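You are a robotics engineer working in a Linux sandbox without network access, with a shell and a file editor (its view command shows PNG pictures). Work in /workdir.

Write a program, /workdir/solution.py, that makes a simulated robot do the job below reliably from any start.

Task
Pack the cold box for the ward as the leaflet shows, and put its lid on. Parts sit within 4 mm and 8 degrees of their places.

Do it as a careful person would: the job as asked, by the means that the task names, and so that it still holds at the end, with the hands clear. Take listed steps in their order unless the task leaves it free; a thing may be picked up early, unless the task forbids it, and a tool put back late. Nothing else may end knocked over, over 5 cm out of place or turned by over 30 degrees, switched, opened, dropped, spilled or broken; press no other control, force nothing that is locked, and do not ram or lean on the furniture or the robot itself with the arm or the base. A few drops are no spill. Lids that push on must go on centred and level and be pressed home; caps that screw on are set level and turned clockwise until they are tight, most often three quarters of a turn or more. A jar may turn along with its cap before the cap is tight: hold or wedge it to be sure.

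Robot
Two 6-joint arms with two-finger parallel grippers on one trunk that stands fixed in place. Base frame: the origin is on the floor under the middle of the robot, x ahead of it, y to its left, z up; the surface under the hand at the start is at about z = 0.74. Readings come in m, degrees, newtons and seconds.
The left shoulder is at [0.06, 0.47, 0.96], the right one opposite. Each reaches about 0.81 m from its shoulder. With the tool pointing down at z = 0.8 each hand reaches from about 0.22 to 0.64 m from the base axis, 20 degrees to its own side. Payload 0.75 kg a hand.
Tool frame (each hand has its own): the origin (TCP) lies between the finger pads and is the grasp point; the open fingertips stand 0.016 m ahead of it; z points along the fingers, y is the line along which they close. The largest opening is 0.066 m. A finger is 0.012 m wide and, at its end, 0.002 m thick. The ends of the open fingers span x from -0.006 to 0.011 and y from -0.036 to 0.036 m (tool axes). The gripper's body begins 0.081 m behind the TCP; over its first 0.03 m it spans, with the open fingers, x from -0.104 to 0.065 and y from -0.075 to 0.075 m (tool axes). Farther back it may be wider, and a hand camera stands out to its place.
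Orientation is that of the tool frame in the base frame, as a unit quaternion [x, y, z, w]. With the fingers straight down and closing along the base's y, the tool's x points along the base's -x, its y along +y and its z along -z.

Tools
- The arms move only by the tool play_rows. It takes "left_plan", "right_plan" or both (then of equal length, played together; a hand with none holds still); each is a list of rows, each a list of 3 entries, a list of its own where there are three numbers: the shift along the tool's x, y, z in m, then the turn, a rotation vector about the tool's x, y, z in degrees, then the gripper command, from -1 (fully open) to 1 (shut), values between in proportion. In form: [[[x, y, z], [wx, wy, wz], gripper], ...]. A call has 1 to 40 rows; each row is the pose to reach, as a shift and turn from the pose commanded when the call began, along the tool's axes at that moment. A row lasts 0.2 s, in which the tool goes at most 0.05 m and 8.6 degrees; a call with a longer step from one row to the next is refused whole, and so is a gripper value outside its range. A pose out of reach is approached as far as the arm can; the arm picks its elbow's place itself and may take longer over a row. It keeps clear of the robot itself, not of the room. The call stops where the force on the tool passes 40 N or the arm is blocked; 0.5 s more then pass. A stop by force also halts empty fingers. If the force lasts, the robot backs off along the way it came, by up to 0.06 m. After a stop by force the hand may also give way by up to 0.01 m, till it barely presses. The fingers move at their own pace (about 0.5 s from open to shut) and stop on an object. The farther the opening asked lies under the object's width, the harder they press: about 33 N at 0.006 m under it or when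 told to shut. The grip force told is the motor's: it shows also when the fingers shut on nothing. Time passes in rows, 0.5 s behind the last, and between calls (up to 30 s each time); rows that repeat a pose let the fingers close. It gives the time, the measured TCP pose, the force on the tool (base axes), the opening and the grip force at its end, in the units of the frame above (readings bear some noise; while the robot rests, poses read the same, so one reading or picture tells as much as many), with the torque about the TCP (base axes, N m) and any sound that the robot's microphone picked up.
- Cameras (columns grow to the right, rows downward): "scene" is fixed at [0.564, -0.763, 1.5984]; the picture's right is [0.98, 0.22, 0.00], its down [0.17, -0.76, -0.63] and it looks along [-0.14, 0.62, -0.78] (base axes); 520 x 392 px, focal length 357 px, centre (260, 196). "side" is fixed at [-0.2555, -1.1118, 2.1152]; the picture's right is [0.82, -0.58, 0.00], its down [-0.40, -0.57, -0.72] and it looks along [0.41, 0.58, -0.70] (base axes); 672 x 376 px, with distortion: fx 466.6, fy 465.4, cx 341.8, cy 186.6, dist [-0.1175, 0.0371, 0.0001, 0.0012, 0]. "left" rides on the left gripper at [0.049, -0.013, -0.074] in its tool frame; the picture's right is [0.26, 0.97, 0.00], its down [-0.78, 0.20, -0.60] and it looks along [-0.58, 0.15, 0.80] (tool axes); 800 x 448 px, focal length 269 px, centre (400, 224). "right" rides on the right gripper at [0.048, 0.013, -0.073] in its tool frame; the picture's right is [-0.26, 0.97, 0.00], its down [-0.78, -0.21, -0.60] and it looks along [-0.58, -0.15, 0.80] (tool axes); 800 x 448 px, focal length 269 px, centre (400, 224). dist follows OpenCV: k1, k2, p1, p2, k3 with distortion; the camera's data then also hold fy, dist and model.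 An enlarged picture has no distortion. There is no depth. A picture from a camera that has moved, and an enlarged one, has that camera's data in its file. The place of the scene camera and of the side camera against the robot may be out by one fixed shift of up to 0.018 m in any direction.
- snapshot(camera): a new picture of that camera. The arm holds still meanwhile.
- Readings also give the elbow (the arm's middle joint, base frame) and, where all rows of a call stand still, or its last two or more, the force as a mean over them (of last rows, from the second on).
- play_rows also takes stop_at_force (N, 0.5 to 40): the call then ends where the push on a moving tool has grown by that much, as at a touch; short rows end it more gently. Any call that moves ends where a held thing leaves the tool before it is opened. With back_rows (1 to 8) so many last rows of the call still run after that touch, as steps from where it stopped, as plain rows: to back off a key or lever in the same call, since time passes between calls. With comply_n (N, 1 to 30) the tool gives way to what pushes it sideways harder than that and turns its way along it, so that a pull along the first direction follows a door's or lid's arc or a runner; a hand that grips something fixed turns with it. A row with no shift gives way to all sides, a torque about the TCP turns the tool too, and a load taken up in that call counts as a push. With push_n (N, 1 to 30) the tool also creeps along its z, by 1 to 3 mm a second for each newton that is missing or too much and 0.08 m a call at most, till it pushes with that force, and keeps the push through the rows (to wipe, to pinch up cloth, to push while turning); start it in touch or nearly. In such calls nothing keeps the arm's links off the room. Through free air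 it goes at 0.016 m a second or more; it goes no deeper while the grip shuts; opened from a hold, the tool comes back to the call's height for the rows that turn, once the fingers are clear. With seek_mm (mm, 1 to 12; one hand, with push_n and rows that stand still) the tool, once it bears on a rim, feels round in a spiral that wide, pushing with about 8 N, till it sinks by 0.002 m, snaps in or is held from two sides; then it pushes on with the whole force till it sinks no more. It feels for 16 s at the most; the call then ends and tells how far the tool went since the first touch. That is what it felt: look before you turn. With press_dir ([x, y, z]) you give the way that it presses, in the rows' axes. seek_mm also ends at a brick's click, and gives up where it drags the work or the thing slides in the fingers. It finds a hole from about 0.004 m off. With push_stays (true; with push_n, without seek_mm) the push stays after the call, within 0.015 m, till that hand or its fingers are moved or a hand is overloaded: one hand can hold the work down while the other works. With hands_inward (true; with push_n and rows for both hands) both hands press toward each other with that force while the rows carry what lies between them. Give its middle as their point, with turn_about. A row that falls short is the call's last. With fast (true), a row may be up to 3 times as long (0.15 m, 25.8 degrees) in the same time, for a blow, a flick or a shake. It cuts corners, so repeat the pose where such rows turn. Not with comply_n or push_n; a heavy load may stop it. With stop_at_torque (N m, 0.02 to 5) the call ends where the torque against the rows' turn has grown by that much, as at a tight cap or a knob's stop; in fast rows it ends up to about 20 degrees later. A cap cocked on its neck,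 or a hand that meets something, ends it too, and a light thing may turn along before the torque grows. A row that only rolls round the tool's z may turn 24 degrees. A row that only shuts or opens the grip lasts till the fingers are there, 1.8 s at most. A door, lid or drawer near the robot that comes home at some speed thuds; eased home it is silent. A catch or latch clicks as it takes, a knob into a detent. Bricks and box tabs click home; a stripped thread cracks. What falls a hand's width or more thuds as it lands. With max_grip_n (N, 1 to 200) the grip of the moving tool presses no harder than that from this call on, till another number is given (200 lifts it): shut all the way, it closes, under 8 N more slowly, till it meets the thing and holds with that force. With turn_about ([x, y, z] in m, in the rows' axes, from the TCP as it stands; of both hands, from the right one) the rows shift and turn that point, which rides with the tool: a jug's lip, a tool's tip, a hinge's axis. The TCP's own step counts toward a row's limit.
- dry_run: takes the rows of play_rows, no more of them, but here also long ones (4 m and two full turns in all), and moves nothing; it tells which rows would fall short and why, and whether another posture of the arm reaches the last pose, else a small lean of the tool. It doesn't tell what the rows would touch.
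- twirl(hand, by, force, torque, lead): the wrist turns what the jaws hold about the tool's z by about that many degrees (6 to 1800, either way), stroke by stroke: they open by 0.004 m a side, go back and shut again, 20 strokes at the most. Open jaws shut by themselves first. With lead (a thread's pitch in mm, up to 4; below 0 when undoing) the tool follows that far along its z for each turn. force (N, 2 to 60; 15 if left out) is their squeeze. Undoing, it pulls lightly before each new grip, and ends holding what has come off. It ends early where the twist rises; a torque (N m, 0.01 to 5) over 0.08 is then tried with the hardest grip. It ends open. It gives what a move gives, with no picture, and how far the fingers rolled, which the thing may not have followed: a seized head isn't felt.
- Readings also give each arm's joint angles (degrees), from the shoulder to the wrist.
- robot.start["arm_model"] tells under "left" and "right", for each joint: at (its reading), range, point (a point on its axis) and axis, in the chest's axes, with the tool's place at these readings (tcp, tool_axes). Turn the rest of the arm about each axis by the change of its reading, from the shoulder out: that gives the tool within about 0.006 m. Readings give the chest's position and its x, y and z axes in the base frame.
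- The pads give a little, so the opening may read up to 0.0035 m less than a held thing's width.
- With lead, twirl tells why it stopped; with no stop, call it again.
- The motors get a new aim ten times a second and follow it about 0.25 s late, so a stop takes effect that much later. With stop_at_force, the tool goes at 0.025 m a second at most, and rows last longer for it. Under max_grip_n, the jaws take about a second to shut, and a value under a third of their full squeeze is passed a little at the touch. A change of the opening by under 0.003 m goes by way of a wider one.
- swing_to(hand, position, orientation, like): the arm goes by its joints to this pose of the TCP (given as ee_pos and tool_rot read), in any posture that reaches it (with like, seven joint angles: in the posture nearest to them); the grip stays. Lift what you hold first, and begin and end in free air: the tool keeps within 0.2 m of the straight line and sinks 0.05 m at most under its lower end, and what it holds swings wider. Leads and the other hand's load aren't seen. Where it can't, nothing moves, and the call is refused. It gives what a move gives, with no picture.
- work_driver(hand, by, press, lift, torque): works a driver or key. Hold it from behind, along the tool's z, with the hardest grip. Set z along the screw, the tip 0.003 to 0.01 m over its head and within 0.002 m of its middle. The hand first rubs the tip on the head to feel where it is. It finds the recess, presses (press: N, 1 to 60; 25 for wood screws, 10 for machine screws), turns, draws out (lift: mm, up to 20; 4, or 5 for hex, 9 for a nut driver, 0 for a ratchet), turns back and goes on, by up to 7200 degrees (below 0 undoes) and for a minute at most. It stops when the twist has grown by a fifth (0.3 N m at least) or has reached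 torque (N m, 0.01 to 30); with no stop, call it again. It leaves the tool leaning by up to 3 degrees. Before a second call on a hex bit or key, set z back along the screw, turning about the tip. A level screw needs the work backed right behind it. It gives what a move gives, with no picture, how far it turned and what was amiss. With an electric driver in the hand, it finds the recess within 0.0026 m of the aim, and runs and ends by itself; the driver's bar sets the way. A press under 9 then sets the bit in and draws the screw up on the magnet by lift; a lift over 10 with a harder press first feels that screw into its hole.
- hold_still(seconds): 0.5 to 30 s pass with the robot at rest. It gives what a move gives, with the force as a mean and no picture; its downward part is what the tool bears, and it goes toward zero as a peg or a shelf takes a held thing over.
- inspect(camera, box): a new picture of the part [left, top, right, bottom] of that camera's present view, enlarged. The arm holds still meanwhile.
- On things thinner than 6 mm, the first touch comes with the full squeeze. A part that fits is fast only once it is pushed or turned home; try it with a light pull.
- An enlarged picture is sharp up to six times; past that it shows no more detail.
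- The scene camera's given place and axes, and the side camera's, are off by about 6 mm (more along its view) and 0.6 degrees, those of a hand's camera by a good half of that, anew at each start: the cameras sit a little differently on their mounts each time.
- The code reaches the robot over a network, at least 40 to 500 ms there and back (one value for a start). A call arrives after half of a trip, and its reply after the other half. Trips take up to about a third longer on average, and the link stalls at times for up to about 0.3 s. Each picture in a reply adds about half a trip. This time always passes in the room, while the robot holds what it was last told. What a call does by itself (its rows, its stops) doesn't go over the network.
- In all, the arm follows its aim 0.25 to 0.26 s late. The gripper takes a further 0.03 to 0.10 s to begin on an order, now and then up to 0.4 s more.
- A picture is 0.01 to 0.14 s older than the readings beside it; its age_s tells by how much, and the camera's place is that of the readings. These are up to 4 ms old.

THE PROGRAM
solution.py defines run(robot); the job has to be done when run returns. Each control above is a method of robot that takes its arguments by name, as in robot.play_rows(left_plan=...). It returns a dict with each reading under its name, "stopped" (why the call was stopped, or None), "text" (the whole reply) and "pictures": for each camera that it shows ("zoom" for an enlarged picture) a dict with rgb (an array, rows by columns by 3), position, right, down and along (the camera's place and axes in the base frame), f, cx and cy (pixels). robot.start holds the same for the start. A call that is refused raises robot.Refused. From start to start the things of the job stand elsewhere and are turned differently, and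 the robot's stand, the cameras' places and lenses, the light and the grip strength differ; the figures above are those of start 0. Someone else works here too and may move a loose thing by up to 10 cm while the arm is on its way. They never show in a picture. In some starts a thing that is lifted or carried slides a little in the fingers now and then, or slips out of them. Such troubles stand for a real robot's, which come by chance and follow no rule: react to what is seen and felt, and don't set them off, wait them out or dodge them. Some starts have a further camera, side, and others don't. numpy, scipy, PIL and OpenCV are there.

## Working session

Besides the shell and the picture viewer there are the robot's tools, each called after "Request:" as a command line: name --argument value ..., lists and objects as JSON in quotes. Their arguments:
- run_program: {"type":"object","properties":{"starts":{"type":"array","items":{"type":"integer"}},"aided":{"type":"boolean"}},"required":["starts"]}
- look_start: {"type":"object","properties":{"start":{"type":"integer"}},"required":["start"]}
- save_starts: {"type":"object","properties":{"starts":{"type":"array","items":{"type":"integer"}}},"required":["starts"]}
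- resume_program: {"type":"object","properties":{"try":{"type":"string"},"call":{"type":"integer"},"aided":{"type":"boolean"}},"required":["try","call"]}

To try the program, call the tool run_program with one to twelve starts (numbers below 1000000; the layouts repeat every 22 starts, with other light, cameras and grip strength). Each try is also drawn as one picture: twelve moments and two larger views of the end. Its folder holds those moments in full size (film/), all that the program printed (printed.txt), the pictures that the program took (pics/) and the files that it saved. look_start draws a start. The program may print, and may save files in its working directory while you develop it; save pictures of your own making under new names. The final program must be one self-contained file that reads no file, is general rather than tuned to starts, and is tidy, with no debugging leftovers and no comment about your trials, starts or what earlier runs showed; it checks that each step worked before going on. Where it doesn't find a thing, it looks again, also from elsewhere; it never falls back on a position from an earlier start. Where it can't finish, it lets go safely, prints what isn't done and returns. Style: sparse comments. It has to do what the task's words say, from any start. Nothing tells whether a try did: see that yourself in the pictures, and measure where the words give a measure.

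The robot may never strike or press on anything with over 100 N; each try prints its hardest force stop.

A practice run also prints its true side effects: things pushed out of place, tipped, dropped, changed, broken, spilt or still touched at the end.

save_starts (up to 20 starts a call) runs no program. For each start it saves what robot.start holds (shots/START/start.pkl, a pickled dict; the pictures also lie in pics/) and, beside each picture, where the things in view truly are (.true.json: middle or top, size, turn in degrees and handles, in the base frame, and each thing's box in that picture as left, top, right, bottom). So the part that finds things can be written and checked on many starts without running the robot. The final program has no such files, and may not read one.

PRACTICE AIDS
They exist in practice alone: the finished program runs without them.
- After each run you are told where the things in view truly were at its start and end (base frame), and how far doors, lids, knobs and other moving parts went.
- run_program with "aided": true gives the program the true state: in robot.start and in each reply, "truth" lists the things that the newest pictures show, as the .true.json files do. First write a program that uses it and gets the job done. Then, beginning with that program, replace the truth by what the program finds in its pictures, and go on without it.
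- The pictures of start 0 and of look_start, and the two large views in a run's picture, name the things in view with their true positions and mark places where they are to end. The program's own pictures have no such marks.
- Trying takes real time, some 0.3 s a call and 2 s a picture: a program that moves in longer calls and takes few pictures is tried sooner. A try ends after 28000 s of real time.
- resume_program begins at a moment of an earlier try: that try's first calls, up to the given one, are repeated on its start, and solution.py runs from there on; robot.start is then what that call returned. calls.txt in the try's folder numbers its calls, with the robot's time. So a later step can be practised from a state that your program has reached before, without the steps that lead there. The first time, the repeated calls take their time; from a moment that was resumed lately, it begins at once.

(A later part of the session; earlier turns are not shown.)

View /workdir/view/map.png

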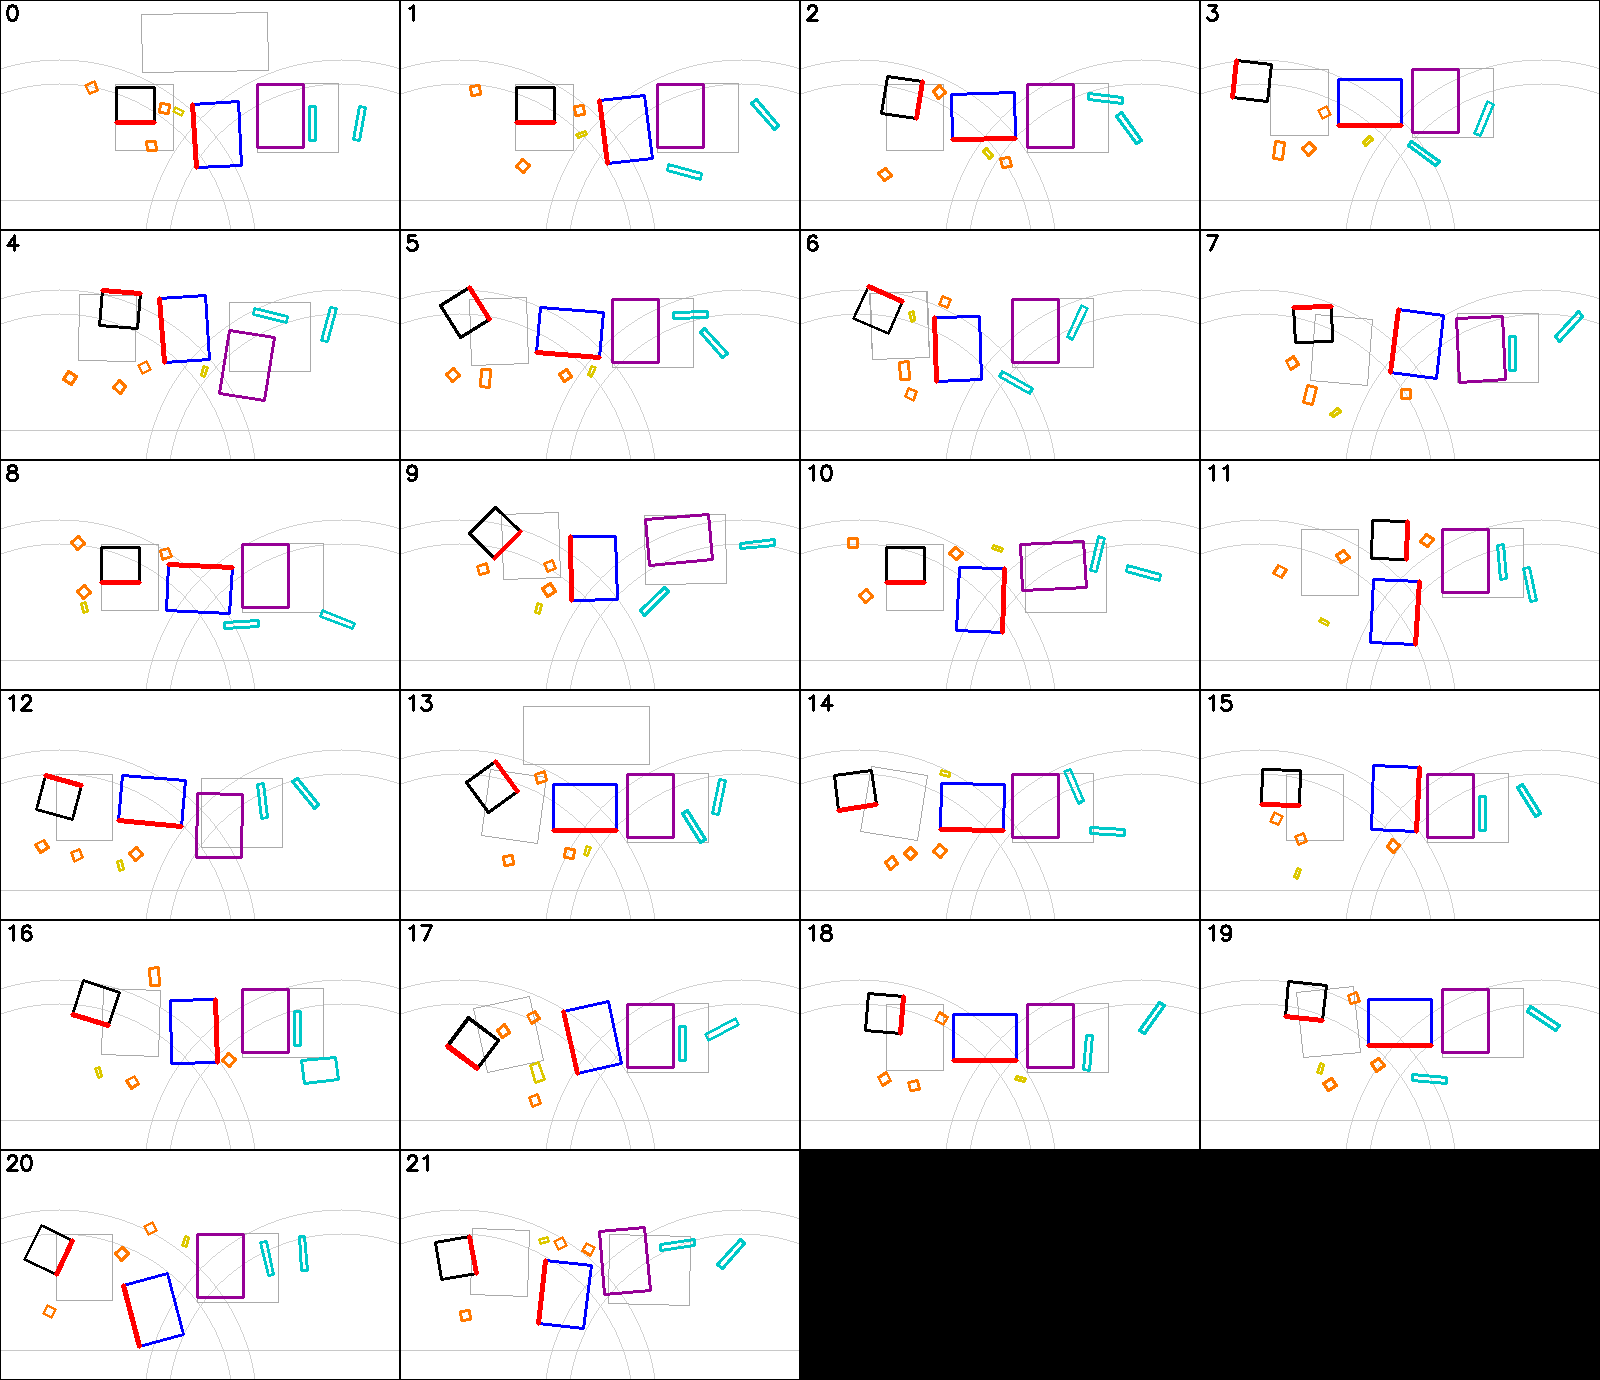

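```bash
cd /workdir; python3 -c "
import pickle,numpy as np
for s in (11,31):
  st=pickle.load(open(f'shots/{s}/start.pkl','rb'))
  print(st.keys())
  for h in('left','right'):
    print(h); 
    for k,v in st['arm_model'][h].items(): print('  ',k,v)
  print({k:v for k,v in st.items() if k not in('pictures','arm_model','text','truth')})
L=pickle.load(open('runs/008_start17/log.pkl','rb'))
for e in L:
  if e['kind']=='play': print(e['text']); print({k:v for k,v in e.items() if k not in('rows','text','truth')}); break
for e in L:
  if e['kind']=='pic': print({k:v for k,v in e['pic'].items() if k!='rgb'}); break
"
```

```text
dict_keys(['stopped', 'text', 't', 'left_ee_pos', 'left_tool_rot', 'left_contact_force', 'left_wrist_torque', 'left_grip_width', 'left_finger_force', 'left_joint angles', 'left_elbow', 'right_ee_pos', 'right_tool_rot', 'right_contact_force', 'right_wrist_torque', 'right_grip_width', 'right_finger_force', 'right_joint angles', 'right_elbow', 'chest position', 'chest axes', 'pictures', 'arm_model'])
left
   at [52.57, 20.68, 0.0, 76.39, 0.05, 84.27, 52.38]
   range [[-175.0, 175.0], [-104.0, 70.0], [0.0, 0.0], [2.0, 178.0], [-175.0, 175.0], [-105.0, 126.0], [-175.0, 175.0]]
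   point [[0.06, 0.47, -0.048], [0.06, 0.47, 0.0], [0.06, 0.47, 0.0], [0.1583, 0.3416, 0.2596], [0.2789, 0.184, 0.235], [0.3392, 0.1052, 0.2227], [0.3376, 0.1071, 0.118]]
   axis [[0.0, 0.0, -1.0], [0.7941, 0.6077, 0.0], [0.0, 0.0, 0.0], [0.7941, 0.6077, 0.0], [-0.6031, 0.7881, 0.1231], [0.7941, 0.6078, -0.0008], [0.0149, -0.0181, 0.9997]]
   slides [False, False, False, False, False, False, False]
   tcp [0.3363, 0.1088, 0.023]
   tool_axes [[-0.9999, 0.0024, 0.0141], [0.0026, 0.9998, 0.018], [-0.0141, 0.0181, -0.9997]]
right
   at [52.4, 18.97, 0.0, 74.45, 0.06, 87.87, 52.04]
   range [[-175.0, 175.0], [-104.0, 70.0], [0.0, 0.0], [2.0, 178.0], [-175.0, 175.0], [-105.0, 126.0], [-175.0, 175.0]]
   point [[0.06, -0.47, -0.0481], [0.06, -0.47, 0.0], [0.06, -0.47, 0.0], [0.1539, -0.3481, 0.2644], [0.2757, -0.19, 0.2524], [0.3366, -0.1109, 0.2465], [0.335, -0.1127, 0.1417]]
   axis [[0.0, 0.0, 1.0], [-0.7923, 0.6101, 0.0], [0.0, 0.0, 0.0], [-0.7923, 0.6101, 0.0], [0.6091, 0.7909, -0.0596], [-0.7923, 0.6102, 0.001], [-0.0146, -0.0173, -0.9997]]
   slides [False, False, False, False, False, False, False]
   tcp [0.3337, -0.1143, 0.0468]
   tool_axes [[-0.9999, -0.0054, 0.0139], [-0.0056, 0.9998, -0.0172], [-0.0138, -0.0173, -0.9998]]
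{'stopped': None, 't': 0.0, 'left_ee_pos': [0.3362, 0.109, 0.983], 'left_tool_rot': [0.001, 1.0, 0.009, -0.007], 'left_contact_force': [0.4, -0.7, -0.4], 'left_wrist_torque': [-0.04, 0.01, -0.03], 'left_grip_width': 0.0661, 'left_finger_force': 0.0, 'left_joint angles': [52.6, 20.7, 0.0, 76.4, 0.0, 84.3, 52.4], 'left_elbow': [0.157, 0.3441, 1.2198], 'right_ee_pos': [0.3337, -0.1142, 1.0069], 'right_tool_rot': [-0.003, 1.0, -0.009, -0.007], 'right_contact_force': [-0.6, 0.0, 0.0], 'right_wrist_torque': [-0.03, 0.0, -0.05], 'right_grip_width': 0.0659, 'right_finger_force': 0.0, 'right_joint angles': [52.4, 19.0, 0.0, 74.5, 0.1, 87.9, 52.0], 'right_elbow': [0.1545, -0.3496, 1.2257], 'chest position': [-0.0001, -0.0001, 0.96], 'chest axes': [[1.0, 0.0004, 0.0], [-0.0004, 1.0, 0.0], [0.0, 0.0, 1.0]]}
dict_keys(['stopped', 'text', 't', 'left_ee_pos', 'left_tool_rot', 'left_contact_force', 'left_wrist_torque', 'left_grip_width', 'left_finger_force', 'left_joint angles', 'left_elbow', 'right_ee_pos', 'right_tool_rot', 'right_contact_force', 'right_wrist_torque', 'right_grip_width', 'right_finger_force', 'right_joint angles', 'right_elbow', 'chest position', 'chest axes', 'pictures', 'arm_model'])
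left
   at [-39.72, 1.74, 0.0, 89.38, -0.1, 90.5, -39.54]
   range [[-175.0, 175.0], [-104.0, 70.0], [0.0, 0.0], [2.0, 178.0], [-175.0, 175.0], [-105.0, 126.0], [-175.0, 175.0]]
   point [[0.06, 0.47, -0.0481], [0.06, 0.47, 0.0], [0.06, 0.47, 0.0], [0.1128, 0.5139, 0.2981], [0.2666, 0.6417, 0.2941], [0.3435, 0.7056, 0.2922], [0.3411, 0.7038, 0.1875]]
   axis [[0.0, 0.0, -1.0], [-0.6391, 0.7691, 0.0], [0.0, 0.0, 0.0], [-0.6391, 0.7691, 0.0], [-0.769, -0.639, 0.0195], [-0.6391, 0.7691, 0.0017], [0.0228, 0.0167, 0.9996]]
   slides [False, False, False, False, False, False, False]
   tcp [0.339, 0.7022, 0.0925]
   tool_axes [[-0.9997, -0.0038, 0.0221], [-0.0042, 0.9999, -0.0166], [-0.022, -0.0167, -0.9996]]
right
   at [51.53, 15.26, 0.0, 84.34, 0.07, 81.68, 51.27]
   range [[-175.0, 175.0], [-104.0, 70.0], [0.0, 0.0], [2.0, 178.0], [-175.0, 175.0], [-105.0, 126.0], [-175.0, 175.0]]
   point [[0.06, -0.47, -0.048], [0.06, -0.47, 0.0], [0.06, -0.47, 0.0], [0.1449, -0.3632, 0.2737], [0.2675, -0.2088, 0.2404], [0.3289, -0.1316, 0.2237], [0.3273, -0.1333, 0.1189]]
   axis [[0.0, 0.0, 1.0], [-0.783, 0.622, 0.0], [0.0, 0.0, 0.0], [-0.783, 0.622, 0.0], [0.6133, 0.772, -0.1669], [-0.7829, 0.6222, 0.0011], [-0.0149, -0.0169, -0.9997]]
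   slides [False, False, False, False, False, False, False]
   tcp [0.326, -0.1349, 0.024]
   tool_axes [[-0.9999, -0.0035, 0.0141], [-0.0038, 0.9999, -0.0168], [-0.0141, -0.0169, -0.9998]]
{'stopped': None, 't': 0.0, 'left_ee_pos': [0.3392, 0.7024, 1.0525], 'left_tool_rot': [-0.002, 1.0, -0.009, -0.011], 'left_contact_force': [0.7, -0.3, 0.2], 'left_wrist_torque': [-0.01, 0.01, 0.0], 'left_grip_width': 0.0662, 'left_finger_force': 0.0, 'left_joint angles': [-39.7, 1.7, 0.0, 89.4, -0.1, 90.5, -39.5], 'left_elbow': [0.114, 0.5132, 1.2563], 'right_ee_pos': [0.3259, -0.1347, 0.9839], 'right_tool_rot': [-0.002, 1.0, -0.009, -0.007], 'right_contact_force': [0.2, -0.1, -0.3], 'right_wrist_torque': [0.01, 0.0, -0.02], 'right_grip_width': 0.0659, 'right_finger_force': 0.0, 'right_joint angles': [51.5, 15.3, 0.0, 84.3, 0.1, 81.7, 51.3], 'right_elbow': [0.1464, -0.3636, 1.2366], 'chest position': [-0.0001, 0.0001, 0.96], 'chest axes': [[1.0, 0.0, 0.0], [0.0, 1.0, 0.0], [0.0, 0.0, 1.0]]}
t: 0.9
left_ee_pos: [0.3632, 0.1999, 0.9969]
left_tool_rot: [0.0, 1.0, 0.002, -0.003]
left_contact_force: [6.5, -4.3, 1.5]
left_wrist_torque: [-0.01, -0.1, -0.08]
left_grip_width: 0.0657
left_finger_force: 0.0
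left_joint angles: [41.6, 10.1, 0.0, 89.1, 0.2, 81.2, 41.5]
left_elbow: [0.1403, 0.3964, 1.25]
right_ee_pos: [0.2764, -0.0856, 1.0575]
right_tool_rot: [-0.003, 1.0, -0.007, -0.003]
right_contact_force: [2.6, 4.6, 2.3]
right_wrist_torque: [-0.03, 0.03, -0.01]
right_grip_width: 0.066
right_finger_force: 0.1
right_joint angles: [60.7, 17.2, 0.0, 67.4, 0.0, 96.3, 60.3]
right_elbow: [0.1324, -0.3452, 1.2297]
left joints allow a turn about the tool's z of: [210.0, -130.0]
chest position: [0.0, 0.0001, 0.9601]
chest axes: [[1.0, 0.0, 0.0], [0.0, 1.0, 0.0], [0.0, 0.0, 1.0]]
{'stopped': None, 't': 0.9, 'left_ee_pos': [0.3632, 0.1999, 0.9969], 'left_tool_rot': [0.0, 1.0, 0.002, -0.003], 'left_contact_force': [6.5, -4.3, 1.5], 'left_wrist_torque': [-0.01, -0.1, -0.08], 'left_grip_width': 0.0657, 'left_finger_force': 0.0, 'left_joint angles': [41.6, 10.1, 0.0, 89.1, 0.2, 81.2, 41.5], 'left_elbow': [0.1403, 0.3964, 1.25], 'right_ee_pos': [0.2764, -0.0856, 1.0575], 'right_tool_rot': [-0.003, 1.0, -0.007, -0.003], 'right_contact_force': [2.6, 4.6, 2.3], 'right_wrist_torque': [-0.03, 0.03, -0.01], 'right_grip_width': 0.066, 'right_finger_force': 0.1, 'right_joint angles': [60.7, 17.2, 0.0, 67.4, 0.0, 96.3, 60.3], 'right_elbow': [0.1324, -0.3452, 1.2297], "left joints allow a turn about the tool's z of": [210.0, -130.0], 'chest position': [0.0, 0.0001, 0.9601], 'chest axes': [[1.0, 0.0, 0.0], [0.0, 1.0, 0.0], [0.0, 0.0, 1.0]], 'kind': 'play', 'hand': 'left'}
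{'position': array([ 0.3473, -0.1802,  0.9403]), 'right': array([-0.9708,  0.0586,  0.2327]), 'down': array([ 0.1938, -0.3799,  0.9044]), 'along': array([0.1414, 0.9231, 0.3575]), 'f': 268.8, 'cx': 400.0, 'cy': 224.0, 'age_s': 0.025}
```

```bash
cd /workdir; cat > exp/kin.py <<'EOF'
import numpy as np, cv2, pickle, time
from scipy.spatial.transform import Rotation
def Rk(ax,d):
    c,s=np.cos(np.radians(d)),np.sin(np.radians(d)); i,j={'x':(1,2),'y':(2,0),'z':(0,1)}[ax]; R=np.eye(3); R[i,i]=R[j,j]=c;R[j,i]=s;R[i,j]=-s; return R
SH={'left':np.array([.06,.47,.96]),'right':np.array([.06,-.47,.96])}
SG={'left':np.array([-1,1,1,-1,1,-1]),'right':np.ones(6)}
def fk(h,q):
    A=Rk('z',q[0])@Rk('y',q[1]); p=SH[h]+A@[.06,0,.3]; A=A@Rk('y',q[2]); p=p+.3*A[:,2]
    A=A@Rk('z',q[3])@Rk('y',q[4])@Rk('z',q[5]); T=np.eye(4);T[:3,:3]=A;T[:3,3]=p+.1998*A[:,2]; return T
def ik(h,T):
    w=T[:3,3]-.1998*T[:3,2]-SH[h]; q0=np.degrees(np.arctan2(w[1],w[0])); r=np.hypot(w[0],w[1]); d=np.linalg.norm(w); a=np.hypot(.06,.3);b=.3
    e=np.arccos(np.clip((d*d-a*a-b*b)/(2*a*b),-1,1)); u=np.arctan2(r,w[2])-np.arctan2(b*np.sin(e),a+b*np.cos(e)); o=np.degrees(np.arctan2(.06,.3))
    q1=np.degrees(u)-o;q2=np.degrees(e)+o; M=(Rk('z',q0)@Rk('y',q1+q2)).T@T[:3,:3]
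    return np.array([q0,q1,q2,np.degrees(np.arctan2(M[1,2],M[0,2])),np.degrees(np.arccos(M[2,2])),np.degrees(np.arctan2(M[2,1],-M[2,0]))])
def tcp(s,h):
    T=np.eye(4);T[:3,3]=s[h+'_ee_pos'];T[:3,:3]=Rotation.from_quat(s[h+'_tool_rot']).as_matrix();return T
def qread(s,h): return np.array(s[h+'_joint angles'])[[0,1,3,4,5,6]]*SG[h]
def tool(p,yaw,pitch=0):
    T=np.eye(4);T[:3,3]=p;T[:3,:3]=Rk('z',yaw)@np.diag([-1.,1,-1])@Rk('y',-pitch);return T
EOF
cat > exp/e4.py <<'EOF'
def run(robot):
    log=[]; cmd={}
    np.set_printoptions(precision=2,suppress=True,linewidth=160)
    def rec(tag,h,r,qs):
        log.append(dict(tag=tag,h=h,qs=qs,r={k:v for k,v in r.items() if k!='pictures'},wall=time.time()))
    def swing(h,T):
        r=robot.swing_to(hand=h,position=T[:3,3].tolist(),orientation=Rotation.from_matrix(T[:3,:3]).as_quat().tolist()); cmd[h]=T; rec('swing',h,r,[ik(h,T)]); print(r['text'][:900])
    def go(tag,h,qs,**k):
        rows=[]
        for q in qs:
            D=np.linalg.inv(cmd[h])@fk(h,q); rows.append([D[:3,3].tolist(),Rotation.from_matrix(D[:3,:3]).as_rotvec(degrees=True).tolist(),-1])
        r=robot.play_rows(**{h+'_plan':rows},**k); cmd[h]=fk(h,qs[-1]); rec(tag,h,r,qs)
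        print(tag,r['t'],'cmd-read',qs[-1]-qread(r,h),'F',r[h+'_contact_force'],r['stopped'])
    for h,T in(('left',tool([.38,.10,.98],-45)),('right',tool([.45,-.35,.98],20,10))):
        swing(h,T); q=ik(h,T)
        for _ in range(3): go('still',h,[q])
        r=robot.hold_still(seconds=5); rec('hold',h,r,[q]); print('hold',q-qread(r,h))
        go('still',h,[q])
        for d in [.3]*8+[-.3]*14+[.3]*6:
            q=q+d*np.array([1,1,-1,1,1,1]); go('step',h,[q])
        r=robot.hold_still(seconds=5); rec('hold',h,r,[q]); print('hold',q-qread(r,h))
        for d in (3,-3,6,-6):
            q0=q; q=q+d*np.array([1,-1,1,1,-1,1]); go('big',h,[q0+(q-q0)*t for t in(.25,.5,.75,1)]); go('still',h,[q]*3)
    pickle.dump(log,open('log.pkl','wb'))
EOF
cat exp/kin.py exp/e4.py > solution.py
```

```text
(no output)
```

Request:
run_program --starts '[11]' --aided true

```text
start 11: the program ran to its end; ended at 109 s after 86 calls; force stops 0; side effects: none; picture: runs/009_start11/film.png
truly, at the start (base frame, m): cold box middle [0.41, 0.018, 0.79], turned -3.0 degrees; vial insert middle [0.65, 0.034, 0.776], turned -2.0 degrees; insulin vial middle [0.545, 0.4, 0.769], turned 153.0 degrees; insulin vial middle [0.648, -0.089, 0.769], turned -39.0 degrees; insulin vial middle [0.595, 0.191, 0.775], turned -52.0 degrees; temperature logger middle [0.377, 0.253, 0.77], turned -119.0 degrees; cool pack middle [0.502, -0.433, 0.777], turned 102.0 degrees; cool pack middle [0.576, -0.34, 0.783], turned -84.0 degrees; cold box lid middle [0.58, -0.219, 0.769], turned 0.0 degrees; cold dose board middle [0.575, 0.235, 0.749], turned -90.0 degrees; cool pack board middle [0.575, -0.275, 0.743], turned -90.0 degrees
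truly, at the end (base frame, m): cold box middle [0.41, 0.018, 0.79], turned -3.0 degrees; vial insert middle [0.65, 0.034, 0.776], turned -2.0 degrees; insulin vial middle [0.545, 0.4, 0.769], turned 153.0 degrees; insulin vial middle [0.648, -0.089, 0.769], turned -39.0 degrees; insulin vial middle [0.595, 0.191, 0.775], turned -52.0 degrees; temperature logger middle [0.377, 0.253, 0.77], turned -119.0 degrees; cool pack middle [0.502, -0.433, 0.777], turned 102.0 degrees; cool pack middle [0.576, -0.34, 0.783], turned -84.0 degrees; cold box lid middle [0.58, -0.219, 0.769], turned 0.0 degrees; cool pack board middle [0.575, -0.275, 0.743], turned -90.0 degrees; cold dose board middle [0.575, 0.235, 0.749], turned -90.0 degrees; green t-shirt middle [0.832, -0.443, 0.786], its own corners (two of the hem, then the upper outer ends) [[0.733, -0.401, 0.742], [0.765, -0.419, 0.741], [0.735, -0.483, 0.77], [0.735, -0.469, 0.744]], the middle of its top edge [0.89, -0.465, 0.819], 12% lying open
] None
step 72.0 cmd-read [ 0.43 -0.35 -0.97  0.11 -0.16  0.53] F [-6.5, -3.6, -1.2] None
step 73.0 cmd-read [ 0.43 -0.35 -0.87  0.21 -0.16  0.53] F [-5.2, -3.0, -1.9] None
step 73.9 cmd-read [ 0.13 -0.65 -0.57  0.01 -0.36  0.13] F [-1.4, -0.4, -0.4] None
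step 74.8 cmd-read [-0.17 -0.95 -0.27 -0.29 -0.56 -0.17] F [-0.3, 0.2, 0.0] None
step 75.8 cmd-read [-0.47 -1.25  0.03 -0.09 -0.26 -0.47] F [4.2, 2.5, 1.4] None
step 76.7 cmd-read [-0.47 -1.45 -0.27  0.11  0.14 -0.47] F [7.4, 2.9, 0.6] None
step 77.6 cmd-read [-0.37 -1.65  0.03 -0.09 -0.16 -0.47] F [6.4, 3.0, -0.2] None
step 78.5 cmd-read [-0.47 -1.65  0.03  0.11 -0.26 -0.47] F [7.1, 2.6, 0.0] None
step 79.5 cmd-read [-0.47 -1.65  0.03 -0.09 -0.16 -0.37] F [6.9, 2.9, -0.6] None
step 80.4 cmd-read [-0.47 -1.55  0.03  0.01 -0.26 -0.47] F [7.3, 3.2, 1.4] None
step 81.3 cmd-read [-0.07 -1.55  0.13 -0.29 -0.36 -0.07] F [7.4, 2.9, 0.1] None
step 82.3 cmd-read [-0.37 -1.65 -0.07 -0.09 -0.16 -0.37] F [6.8, 3.1, 1.4] None
step 83.2 cmd-read [-0.47 -1.65  0.03  0.11 -0.16 -0.57] F [7.5, 2.4, 1.7] None
step 84.1 cmd-read [-0.07 -1.65  0.13 -0.19 -0.26  0.23] F [7.3, 2.8, -0.5] None
step 85.0 cmd-read [-0.27 -1.55 -0.07 -0.09 -0.06 -0.07] F [6.8, 2.3, -0.3] None
step 86.0 cmd-read [-0.27 -1.55 -0.17 -0.09  0.04 -0.07] F [6.7, 2.5, 0.4] None
step 86.9 cmd-read [ 0.03 -1.25 -0.47 -0.09  0.34  0.33] F [5.2, 1.1, 1.1] None
step 88.0 cmd-read [ 0.33 -0.95 -0.77  0.21  0.04  0.43] F [-1.7, -0.5, -2.4] None
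step 89.0 cmd-read [ 0.33 -0.65 -1.07  0.21  0.24  0.53] F [-3.7, -1.7, -1.4] None
step 90.0 cmd-read [ 0.53 -0.45 -0.97  0.01 -0.06  0.73] F [-5.2, -2.2, -1.0] None
step 90.9 cmd-read [ 0.43 -0.35 -0.97  0.11 -0.06  0.23] F [-5.8, -2.2, -1.8] None
step 91.8 cmd-read [ 0.43 -0.45 -0.87  0.21 -0.06  0.13] F [-5.8, -2.8, -2.2] None
hold [ 0.23 -0.55 -0.77  0.11 -0.06  0.03]
big 99.1 cmd-read [ 0.33 -1.65  0.23  0.41 -0.26  0.13] F [6.5, 1.6, 0.5] None
still 100.4 cmd-read [ 0.33 -1.65  0.13  0.41 -0.26  0.13] F [6.0, 1.8, -0.3] None
big 102.0 cmd-read [-0.07 -0.45 -0.97 -0.29  0.04  0.13] F [-5.9, -0.4, -2.2] None
still 103.4 cmd-read [-0.07 -0.55 -0.77  0.01 -0.16  0.13] F [-4.9, -0.8, -0.3] None
big 105.0 cmd-read [ 0.33 -1.35 -0.17  0.31 -0.16  0.43] F [5.5, 1.4, 0.9] None
still 106.3 cmd-read [ 0.33 -1.25 -0.27  0.31 -0.16  0.33] F [7.1, 1.9, -0.1] None
big 107.8 cmd-read [-0.17 -0.25 -0.97 -0.39 -0.06 -0.17] F [-5.2, -2.1, -2.2] None
still 109.2 cmd-read [-0.17 -0.35 -0.87 -0.39 -0.16 -0.17] F [-4.0, -1.6, -0.2] None
```

```bash
cd /workdir; cat > tools/t7.py <<'EOF'
exec(open('exp/kin.py').read())
np.set_printoptions(precision=2,suppress=True,linewidth=170)
L=pickle.load(open('runs/009_start11/log.pkl','rb'))
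print(L[0]['r']['text'])
for e in L[:43]:
    h=e['h'];r=e['r'];q=qread(r,h);qi=ik(h,tcp(r,h));c=e['qs'][-1]
    print(e['tag'].ljust(6),'%5.1f'%r['t'],'cmd',c-L[0]['qs'][0],'read',qi-L[0]['qs'][0],'c-r',c-qi,'ik-j',(qi-q).round(1))
print(L[-1]['wall']-L[0]['wall'])
EOF
python3 tools/t7.py
```

```text
t: 1.5
left_ee_pos: [0.3754, 0.1015, 0.9711]
left_tool_rot: [0.383, 0.924, 0.006, -0.01]
left_contact_force: [-6.2, 6.2, -1.5]
left_wrist_torque: [0.09, 0.03, 0.07]
left_grip_width: 0.0661
left_finger_force: 0.0
left_joint angles: [49.5, 27.4, 0.0, 67.9, -0.1, 86.0, 4.4]
left_elbow: [0.1823, 0.3244, 1.1984]
right_ee_pos: [0.3336, -0.1142, 1.0069]
right_tool_rot: [-0.003, 1.0, -0.009, -0.007]
right_contact_force: [-0.5, 0.6, -1.0]
right_wrist_torque: [-0.02, -0.01, -0.03]
right_grip_width: 0.0659
right_finger_force: 0.1
right_joint angles: [52.4, 19.0, 0.0, 74.4, 0.1, 87.9, 52.0]
right_elbow: [0.1545, -0.3496, 1.2257]
chest position: [-0.0001, -0.0001, 0.96]
chest axes: [[1.0, 0.0, 0.0], [0.0, 1.0, 0.0], [0.0, 0.0, 1.0]]
swing    1.5 cmd [0. 0. 0. 0. 0. 0.] read [-0.33  0.28  1.26  0.09 -0.21 -0.31] c-r [ 0.33 -0.28 -1.26 -0.09  0.21  0.31] ik-j [ 0.  -0.1  0.2 -0.  -0.  -0.1]
still    2.4 cmd [0. 0. 0. 0. 0. 0.] read [-0.34  0.33  1.18  0.09 -0.17 -0.28] c-r [ 0.34 -0.33 -1.18 -0.09  0.17  0.28] ik-j [ 0.  -0.1  0.1 -0.  -0.  -0.1]
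still    3.3 cmd [0. 0. 0. 0. 0. 0.] read [-0.29  0.3   1.21 -0.01 -0.22 -0.22] c-r [ 0.29 -0.3  -1.21  0.01  0.22  0.22] ik-j [ 0.1 -0.2  0.2 -0.  -0.1 -0.1]
still    4.2 cmd [0. 0. 0. 0. 0. 0.] read [-0.28  0.34  1.12 -0.01 -0.18 -0.21] c-r [ 0.28 -0.34 -1.12  0.01  0.18  0.21] ik-j [-0.  -0.1  0.1 -0.  -0.  -0.1]
hold    10.0 cmd [0. 0. 0. 0. 0. 0.] read [-0.25  0.54  0.71  0.04  0.18 -0.18] c-r [ 0.25 -0.54 -0.71 -0.04 -0.18  0.18] ik-j [ 0.  -0.1  0.1  0.  -0.1 -0.1]
still   10.9 cmd [0. 0. 0. 0. 0. 0.] read [-0.23  0.57  0.67  0.04  0.2  -0.16] c-r [ 0.23 -0.57 -0.67 -0.04 -0.2   0.16] ik-j [ 0.  -0.1  0.1  0.  -0.  -0.1]
step    11.8 cmd [ 0.3  0.3 -0.3  0.3  0.3  0.3] read [0.13 0.76 0.61 0.   0.17 0.2 ] c-r [ 0.17 -0.46 -0.91  0.3   0.13  0.1 ] ik-j [-0.  -0.1  0.   0.   0.  -0. ]
step    12.8 cmd [ 0.6  0.6 -0.6  0.6  0.6  0.6] read [0.13 1.08 0.36 0.57 0.51 0.26] c-r [ 0.47 -0.48 -0.96  0.03  0.09  0.34] ik-j [-0.  -0.1  0.1 -0.  -0.  -0.1]
step    13.7 cmd [ 0.9  0.9 -0.9  0.9  0.9  0.9] read [0.61 1.1  0.35 0.59 0.5  0.75] c-r [ 0.29 -0.2  -1.25  0.31  0.4   0.15] ik-j [-0.  -0.1  0.  -0.  -0.  -0.1]
step    14.6 cmd [ 1.2  1.2 -1.2  1.2  1.2  1.2] read [0.85 1.42 0.08 1.06 0.79 1.06] c-r [ 0.35 -0.22 -1.28  0.14  0.41  0.14] ik-j [ 0.  -0.1  0.2 -0.  -0.2  0. ]
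step    15.5 cmd [ 1.5  1.5 -1.5  1.5  1.5  1.5] read [ 1.27  1.97 -0.62  1.15  1.6   1.53] c-r [ 0.23 -0.47 -0.88  0.35 -0.1  -0.03] ik-j [ 0.  -0.1  0.2 -0.1 -0.1 -0. ]
step    16.6 cmd [ 1.8  1.8 -1.8  1.8  1.8  1.8] read [ 1.58  2.08 -0.72  1.52  1.63  1.66] c-r [ 0.22 -0.28 -1.08  0.28  0.17  0.14] ik-j [ 0.  -0.1  0.1  0.  -0.1  0. ]
step    17.5 cmd [ 2.1  2.1 -2.1  2.1  2.1  2.1] read [ 1.86  2.61 -1.23  1.87  2.25  2.07] c-r [ 0.24 -0.51 -0.87  0.23 -0.15  0.03] ik-j [ 0.  -0.1  0.2 -0.  -0.1  0. ]
step    18.4 cmd [ 2.4  2.4 -2.4  2.4  2.4  2.4] read [ 2.1   2.85 -1.51  2.24  2.32  2.3 ] c-r [ 0.3  -0.45 -0.89  0.16  0.08  0.1 ] ik-j [-0.  -0.1  0.1  0.  -0.  -0. ]
step    19.4 cmd [ 2.1  2.1 -2.1  2.1  2.1  2.1] read [ 2.13  2.82 -1.56  2.24  2.39  2.33] c-r [-0.03 -0.72 -0.54 -0.14 -0.29 -0.23] ik-j [-0.  -0.1  0.1  0.  -0.1 -0. ]
step    20.3 cmd [ 1.8  1.8 -1.8  1.8  1.8  1.8] read [ 2.13  2.89 -1.67  1.99  2.45  2.34] c-r [-0.33 -1.09 -0.13 -0.19 -0.65 -0.54] ik-j [-0.  -0.1  0.   0.1  0.  -0. ]
step    21.2 cmd [ 1.5  1.5 -1.5  1.5  1.5  1.5] read [ 1.8   2.85 -1.54  1.73  1.77  1.61] c-r [-0.3  -1.35  0.04 -0.23 -0.27 -0.11] ik-j [-0.  -0.1  0.2  0.1 -0.1 -0.1]
step    22.1 cmd [ 1.2  1.2 -1.2  1.2  1.2  1.2] read [ 1.62  2.79 -1.1   1.2   1.14  1.46] c-r [-0.42 -1.59 -0.1  -0.    0.06 -0.26] ik-j [-0.  -0.2  0.2  0.  -0.2 -0.1]
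step    23.1 cmd [ 0.9  0.9 -0.9  0.9  0.9  0.9] read [ 1.2   2.84 -0.97  1.14  1.34  1.04] c-r [-0.3  -1.94  0.07 -0.24 -0.44 -0.14] ik-j [-0.  -0.1  0.1  0.  -0.1 -0. ]
step    24.0 cmd [ 0.6  0.6 -0.6  0.6  0.6  0.6] read [ 0.88  2.63 -0.59  0.85  0.66  0.63] c-r [-0.28 -2.03 -0.01 -0.25 -0.06 -0.03] ik-j [ 0.  -0.1  0.1 -0.  -0.1 -0. ]
step    24.9 cmd [ 0.3  0.3 -0.3  0.3  0.3  0.3] read [ 0.65  2.35 -0.28  0.22  0.34  0.3 ] c-r [-0.35 -2.05 -0.02  0.08 -0.04  0.  ] ik-j [ 0.  -0.1  0.   0.  -0.  -0. ]
step    25.9 cmd [ 0.  0.  0. -0.  0.  0.] read [ 0.28  2.27 -0.16  0.16  0.4  -0.06] c-r [-0.28 -2.27  0.16 -0.16 -0.4   0.06] ik-j [ 0.  -0.1  0.1 -0.  -0.1 -0.1]
step    26.8 cmd [-0.3 -0.3  0.3 -0.3 -0.3 -0.3] read [-0.04  1.84 -0.03 -0.    0.25 -0.01] c-r [-0.26 -2.14  0.33 -0.3  -0.55 -0.29] ik-j [ 0.  -0.1  0.1 -0.   0.  -0.1]
step    27.7 cmd [-0.6 -0.6  0.6 -0.6 -0.6 -0.6] read [-0.15  1.66  0.19 -0.52 -0.05 -0.19] c-r [-0.45 -2.26  0.41 -0.08 -0.55 -0.41] ik-j [ 0.  -0.1 -0.  -0.   0.  -0. ]
step    28.7 cmd [-0.9 -0.9  0.9 -0.9 -0.9 -0.9] read [-0.53  1.15  0.9  -0.73 -0.88 -0.54] c-r [-0.37 -2.05 -0.   -0.17 -0.02 -0.36] ik-j [ 0.  -0.1  0.1 -0.  -0.1  0. ]
step    29.6 cmd [-1.2 -1.2  1.2 -1.2 -1.2 -1.2] read [-0.69  0.68  1.4  -1.3  -1.32 -0.79] c-r [-0.51 -1.88 -0.2   0.1   0.12 -0.41] ik-j [ 0.1 -0.2  0.3  0.  -0.2 -0. ]
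step    30.6 cmd [-1.5 -1.5  1.5 -1.5 -1.5 -1.5] read [-1.11  0.63  1.3  -1.3  -1.19 -1.21] c-r [-0.39 -2.13  0.2  -0.2  -0.31 -0.29] ik-j [ 0.  -0.   0.1 -0.  -0.  -0.1]
step    31.5 cmd [-1.8 -1.8  1.8 -1.8 -1.8 -1.8] read [-1.35  0.28  1.63 -1.76 -1.55 -1.51] c-r [-0.45 -2.08  0.17 -0.04 -0.25 -0.29] ik-j [ 0.  -0.1  0.1  0.  -0.1 -0.1]
step    32.5 cmd [-1.5 -1.5  1.5 -1.5 -1.5 -1.5] read [-1.4   0.16  1.8  -1.66 -1.55 -1.57] c-r [-0.1  -1.66 -0.3   0.16  0.05  0.07] ik-j [ 0.1 -0.1  0.2  0.  -0.1 -0.1]
step    33.4 cmd [-1.2 -1.2  1.2 -1.2 -1.2 -1.2] read [-1.42  0.18  1.89 -1.46 -1.29 -1.5 ] c-r [ 0.22 -1.38 -0.69  0.26  0.09  0.3 ] ik-j [ 0.  -0.1  0.1  0.  -0.  -0. ]
step    34.3 cmd [-0.9 -0.9  0.9 -0.9 -0.9 -0.9] read [-1.25  0.19  1.81 -0.95 -0.95 -1.24] c-r [ 0.35 -1.09 -0.91  0.05  0.05  0.34] ik-j [ 0.  -0.1  0.1  0.   0.   0. ]
step    35.2 cmd [-0.6 -0.6  0.6 -0.6 -0.6 -0.6] read [-0.97  0.15  1.87 -0.74 -1.11 -0.88] c-r [ 0.37 -0.75 -1.27  0.14  0.51  0.28] ik-j [-0.  -0.1  0.2  0.1 -0.2 -0. ]
step    36.1 cmd [-0.3 -0.3  0.3 -0.3 -0.3 -0.3] read [-0.75  0.16  1.32 -0.43 -0.41 -0.54] c-r [ 0.45 -0.46 -1.02  0.13  0.11  0.24] ik-j [ 0.  -0.1  0.1 -0.  -0.   0.1]
step    37.3 cmd [ 0.  0.  0. -0.  0.  0.] read [-0.23  0.42  1.06 -0.01 -0.2  -0.21] c-r [ 0.23 -0.42 -1.06  0.01  0.2   0.21] ik-j [ 0.  -0.1  0.2 -0.  -0.  -0.1]
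hold    43.0 cmd [ 0.  0.  0. -0.  0.  0.] read [-0.18  0.66  0.76 -0.01 -0.14 -0.16] c-r [ 0.18 -0.66 -0.76  0.01  0.14  0.16] ik-j [-0.  -0.1  0.2 -0.  -0.1 -0.1]
big     44.5 cmd [ 3. -3.  3.  3. -3.  3.] read [ 2.81 -0.95  3.07  2.7  -2.81  2.95] c-r [ 0.19 -2.05 -0.07  0.3  -0.19  0.05] ik-j [ 0.1 -0.1  0.2  0.  -0.1 -0.1]
still   45.9 cmd [ 3. -3.  3.  3. -3.  3.] read [ 2.83 -0.95  3.07  2.7  -2.81  2.96] c-r [ 0.17 -2.05 -0.07  0.3  -0.19  0.04] ik-j [ 0.1 -0.1  0.2 -0.1 -0.1 -0.1]
big     47.4 cmd [0. 0. 0. 0. 0. 0.] read [0.21 0.44 1.07 0.26 0.02 0.11] c-r [-0.21 -0.44 -1.07 -0.26 -0.02 -0.11] ik-j [-0.  -0.1  0.2 -0.  -0.   0.1]
still   48.7 cmd [0. 0. 0. 0. 0. 0.] read [0.2  0.51 0.97 0.26 0.06 0.1 ] c-r [-0.2  -0.51 -0.97 -0.26 -0.06 -0.1 ] ik-j [ 0.1 -0.   0.2 -0.  -0.1  0.1]
big     50.2 cmd [ 6. -6.  6.  6. -6.  6.] read [ 5.66 -4.08  6.11  5.78 -5.73  5.51] c-r [ 0.34 -1.92 -0.11  0.22 -0.27  0.49] ik-j [ 0.  -0.1  0.2 -0.  -0.2 -0.1]
still   51.5 cmd [ 6. -6.  6.  6. -6.  6.] read [ 5.62 -4.07  6.08  5.88 -5.67  5.57] c-r [ 0.38 -1.93 -0.08  0.12 -0.33  0.43] ik-j [-0.  -0.1  0.2  0.1 -0.  -0.1]
big     53.1 cmd [0. 0. 0. 0. 0. 0.] read [-0.08  0.47  0.88  0.2   0.03  0.08] c-r [ 0.08 -0.47 -0.88 -0.2  -0.03 -0.08] ik-j [-0.  -0.1  0.1  0.  -0.  -0.1]
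still   54.4 cmd [0. 0. 0. 0. 0. 0.] read [-0.09  0.54  0.77  0.2   0.07  0.07] c-r [ 0.09 -0.54 -0.77 -0.2  -0.07 -0.07] ik-j [-0.  -0.1  0.1  0.  -0.1  0. ]
103.63813805580139
```

```bash
cd /workdir; cat > exp/e5.py <<'EOF'
def run(robot):
    log=[]; cmd={}
    np.set_printoptions(precision=2,suppress=True,linewidth=160)
    def rec(tag,h,r,qs):
        log.append(dict(tag=tag,h=h,qs=qs,r={k:v for k,v in r.items() if k!='pictures'},wall=time.time()))
    def swing(h,T):
        r=robot.swing_to(hand=h,position=T[:3,3].tolist(),orientation=Rotation.from_matrix(T[:3,:3]).as_quat().tolist()); cmd[h]=T; rec('swing',h,r,[ik(h,T)])
    def go(tag,h,qs,**k):
        rows=[]
        for q in qs:
            D=np.linalg.inv(cmd[h])@fk(h,q); rows.append([D[:3,3].tolist(),Rotation.from_matrix(D[:3,:3]).as_rotvec(degrees=True).tolist(),-1])
        r=robot.play_rows(**{h+'_plan':rows},**k); cmd[h]=fk(h,qs[-1]); rec(tag,h,r,qs)
    h='left';T=tool([.38,.10,.98],-45)
    swing(h,T); q=ik(h,T); E=np.eye(6)
    for j in (0,2):
        for _ in range(14): q=q+.08*E[j]*(1 if j==0 else -1); go('tiny%d'%j,h,[q])
    D=np.array([1,1,-1,1,1,1.])
    for k in range(5):
        go('back',h,[q-3*D]*2); go('fast',h,[q])
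    for k in range(5):
        go('back',h,[q-3*D]*2); go('slow',h,[q-D*t for t in (1.5,1,.7,.5,.3,.2,.1,0,0)])
    W=np.array([.35,.85,.55,.25,.25,.25])
    for k in range(6):
        go('back',h,[q-3*D*(-1)**k]*2); go('dith',h,[q+W*D*a*(-1)**i for i,a in enumerate(np.linspace(2,.8,8))]+[q])
    for k in range(6):
        go('back',h,[q-3*D*(-1)**k]*2); go('dith2',h,[q+W*D*a*(-1)**(i//2) for i,a in enumerate(np.linspace(1.8,.8,12))]+[q])
    pickle.dump(log,open('log.pkl','wb'))
EOF
cat exp/kin.py exp/e5.py > solution.py
```

```text
(no output)
```

Request:
run_program --starts '[11]' --aided true

```text
start 11: the program ran to its end; ended at 106 s after 73 calls; force stops 0; side effects: none; picture: runs/010_start11/film.png
truly, at the start (base frame, m): cold box middle [0.41, 0.018, 0.79], turned -3.0 degrees; vial insert middle [0.65, 0.034, 0.776], turned -2.0 degrees; insulin vial middle [0.545, 0.4, 0.769], turned 153.0 degrees; insulin vial middle [0.648, -0.089, 0.769], turned -39.0 degrees; insulin vial middle [0.595, 0.191, 0.775], turned -52.0 degrees; temperature logger middle [0.377, 0.253, 0.77], turned -119.0 degrees; cool pack middle [0.502, -0.433, 0.777], turned 102.0 degrees; cool pack middle [0.576, -0.34, 0.783], turned -84.0 degrees; cold box lid middle [0.58, -0.219, 0.769], turned 0.0 degrees; cold dose board middle [0.575, 0.235, 0.749], turned -90.0 degrees; cool pack board middle [0.575, -0.275, 0.743], turned -90.0 degrees
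truly, at the end (base frame, m): cold box middle [0.41, 0.018, 0.79], turned -3.0 degrees; vial insert middle [0.65, 0.034, 0.776], turned -2.0 degrees; insulin vial middle [0.545, 0.4, 0.769], turned 153.0 degrees; insulin vial middle [0.648, -0.089, 0.769], turned -39.0 degrees; insulin vial middle [0.595, 0.191, 0.775], turned -52.0 degrees; temperature logger middle [0.377, 0.253, 0.77], turned -119.0 degrees; cool pack middle [0.502, -0.433, 0.777], turned 102.0 degrees; cool pack middle [0.576, -0.34, 0.783], turned -84.0 degrees; cold box lid middle [0.58, -0.219, 0.769], turned 0.0 degrees; cold dose board middle [0.575, 0.235, 0.749], turned -90.0 degrees; cool pack board middle [0.575, -0.275, 0.743], turned -90.0 degrees
```

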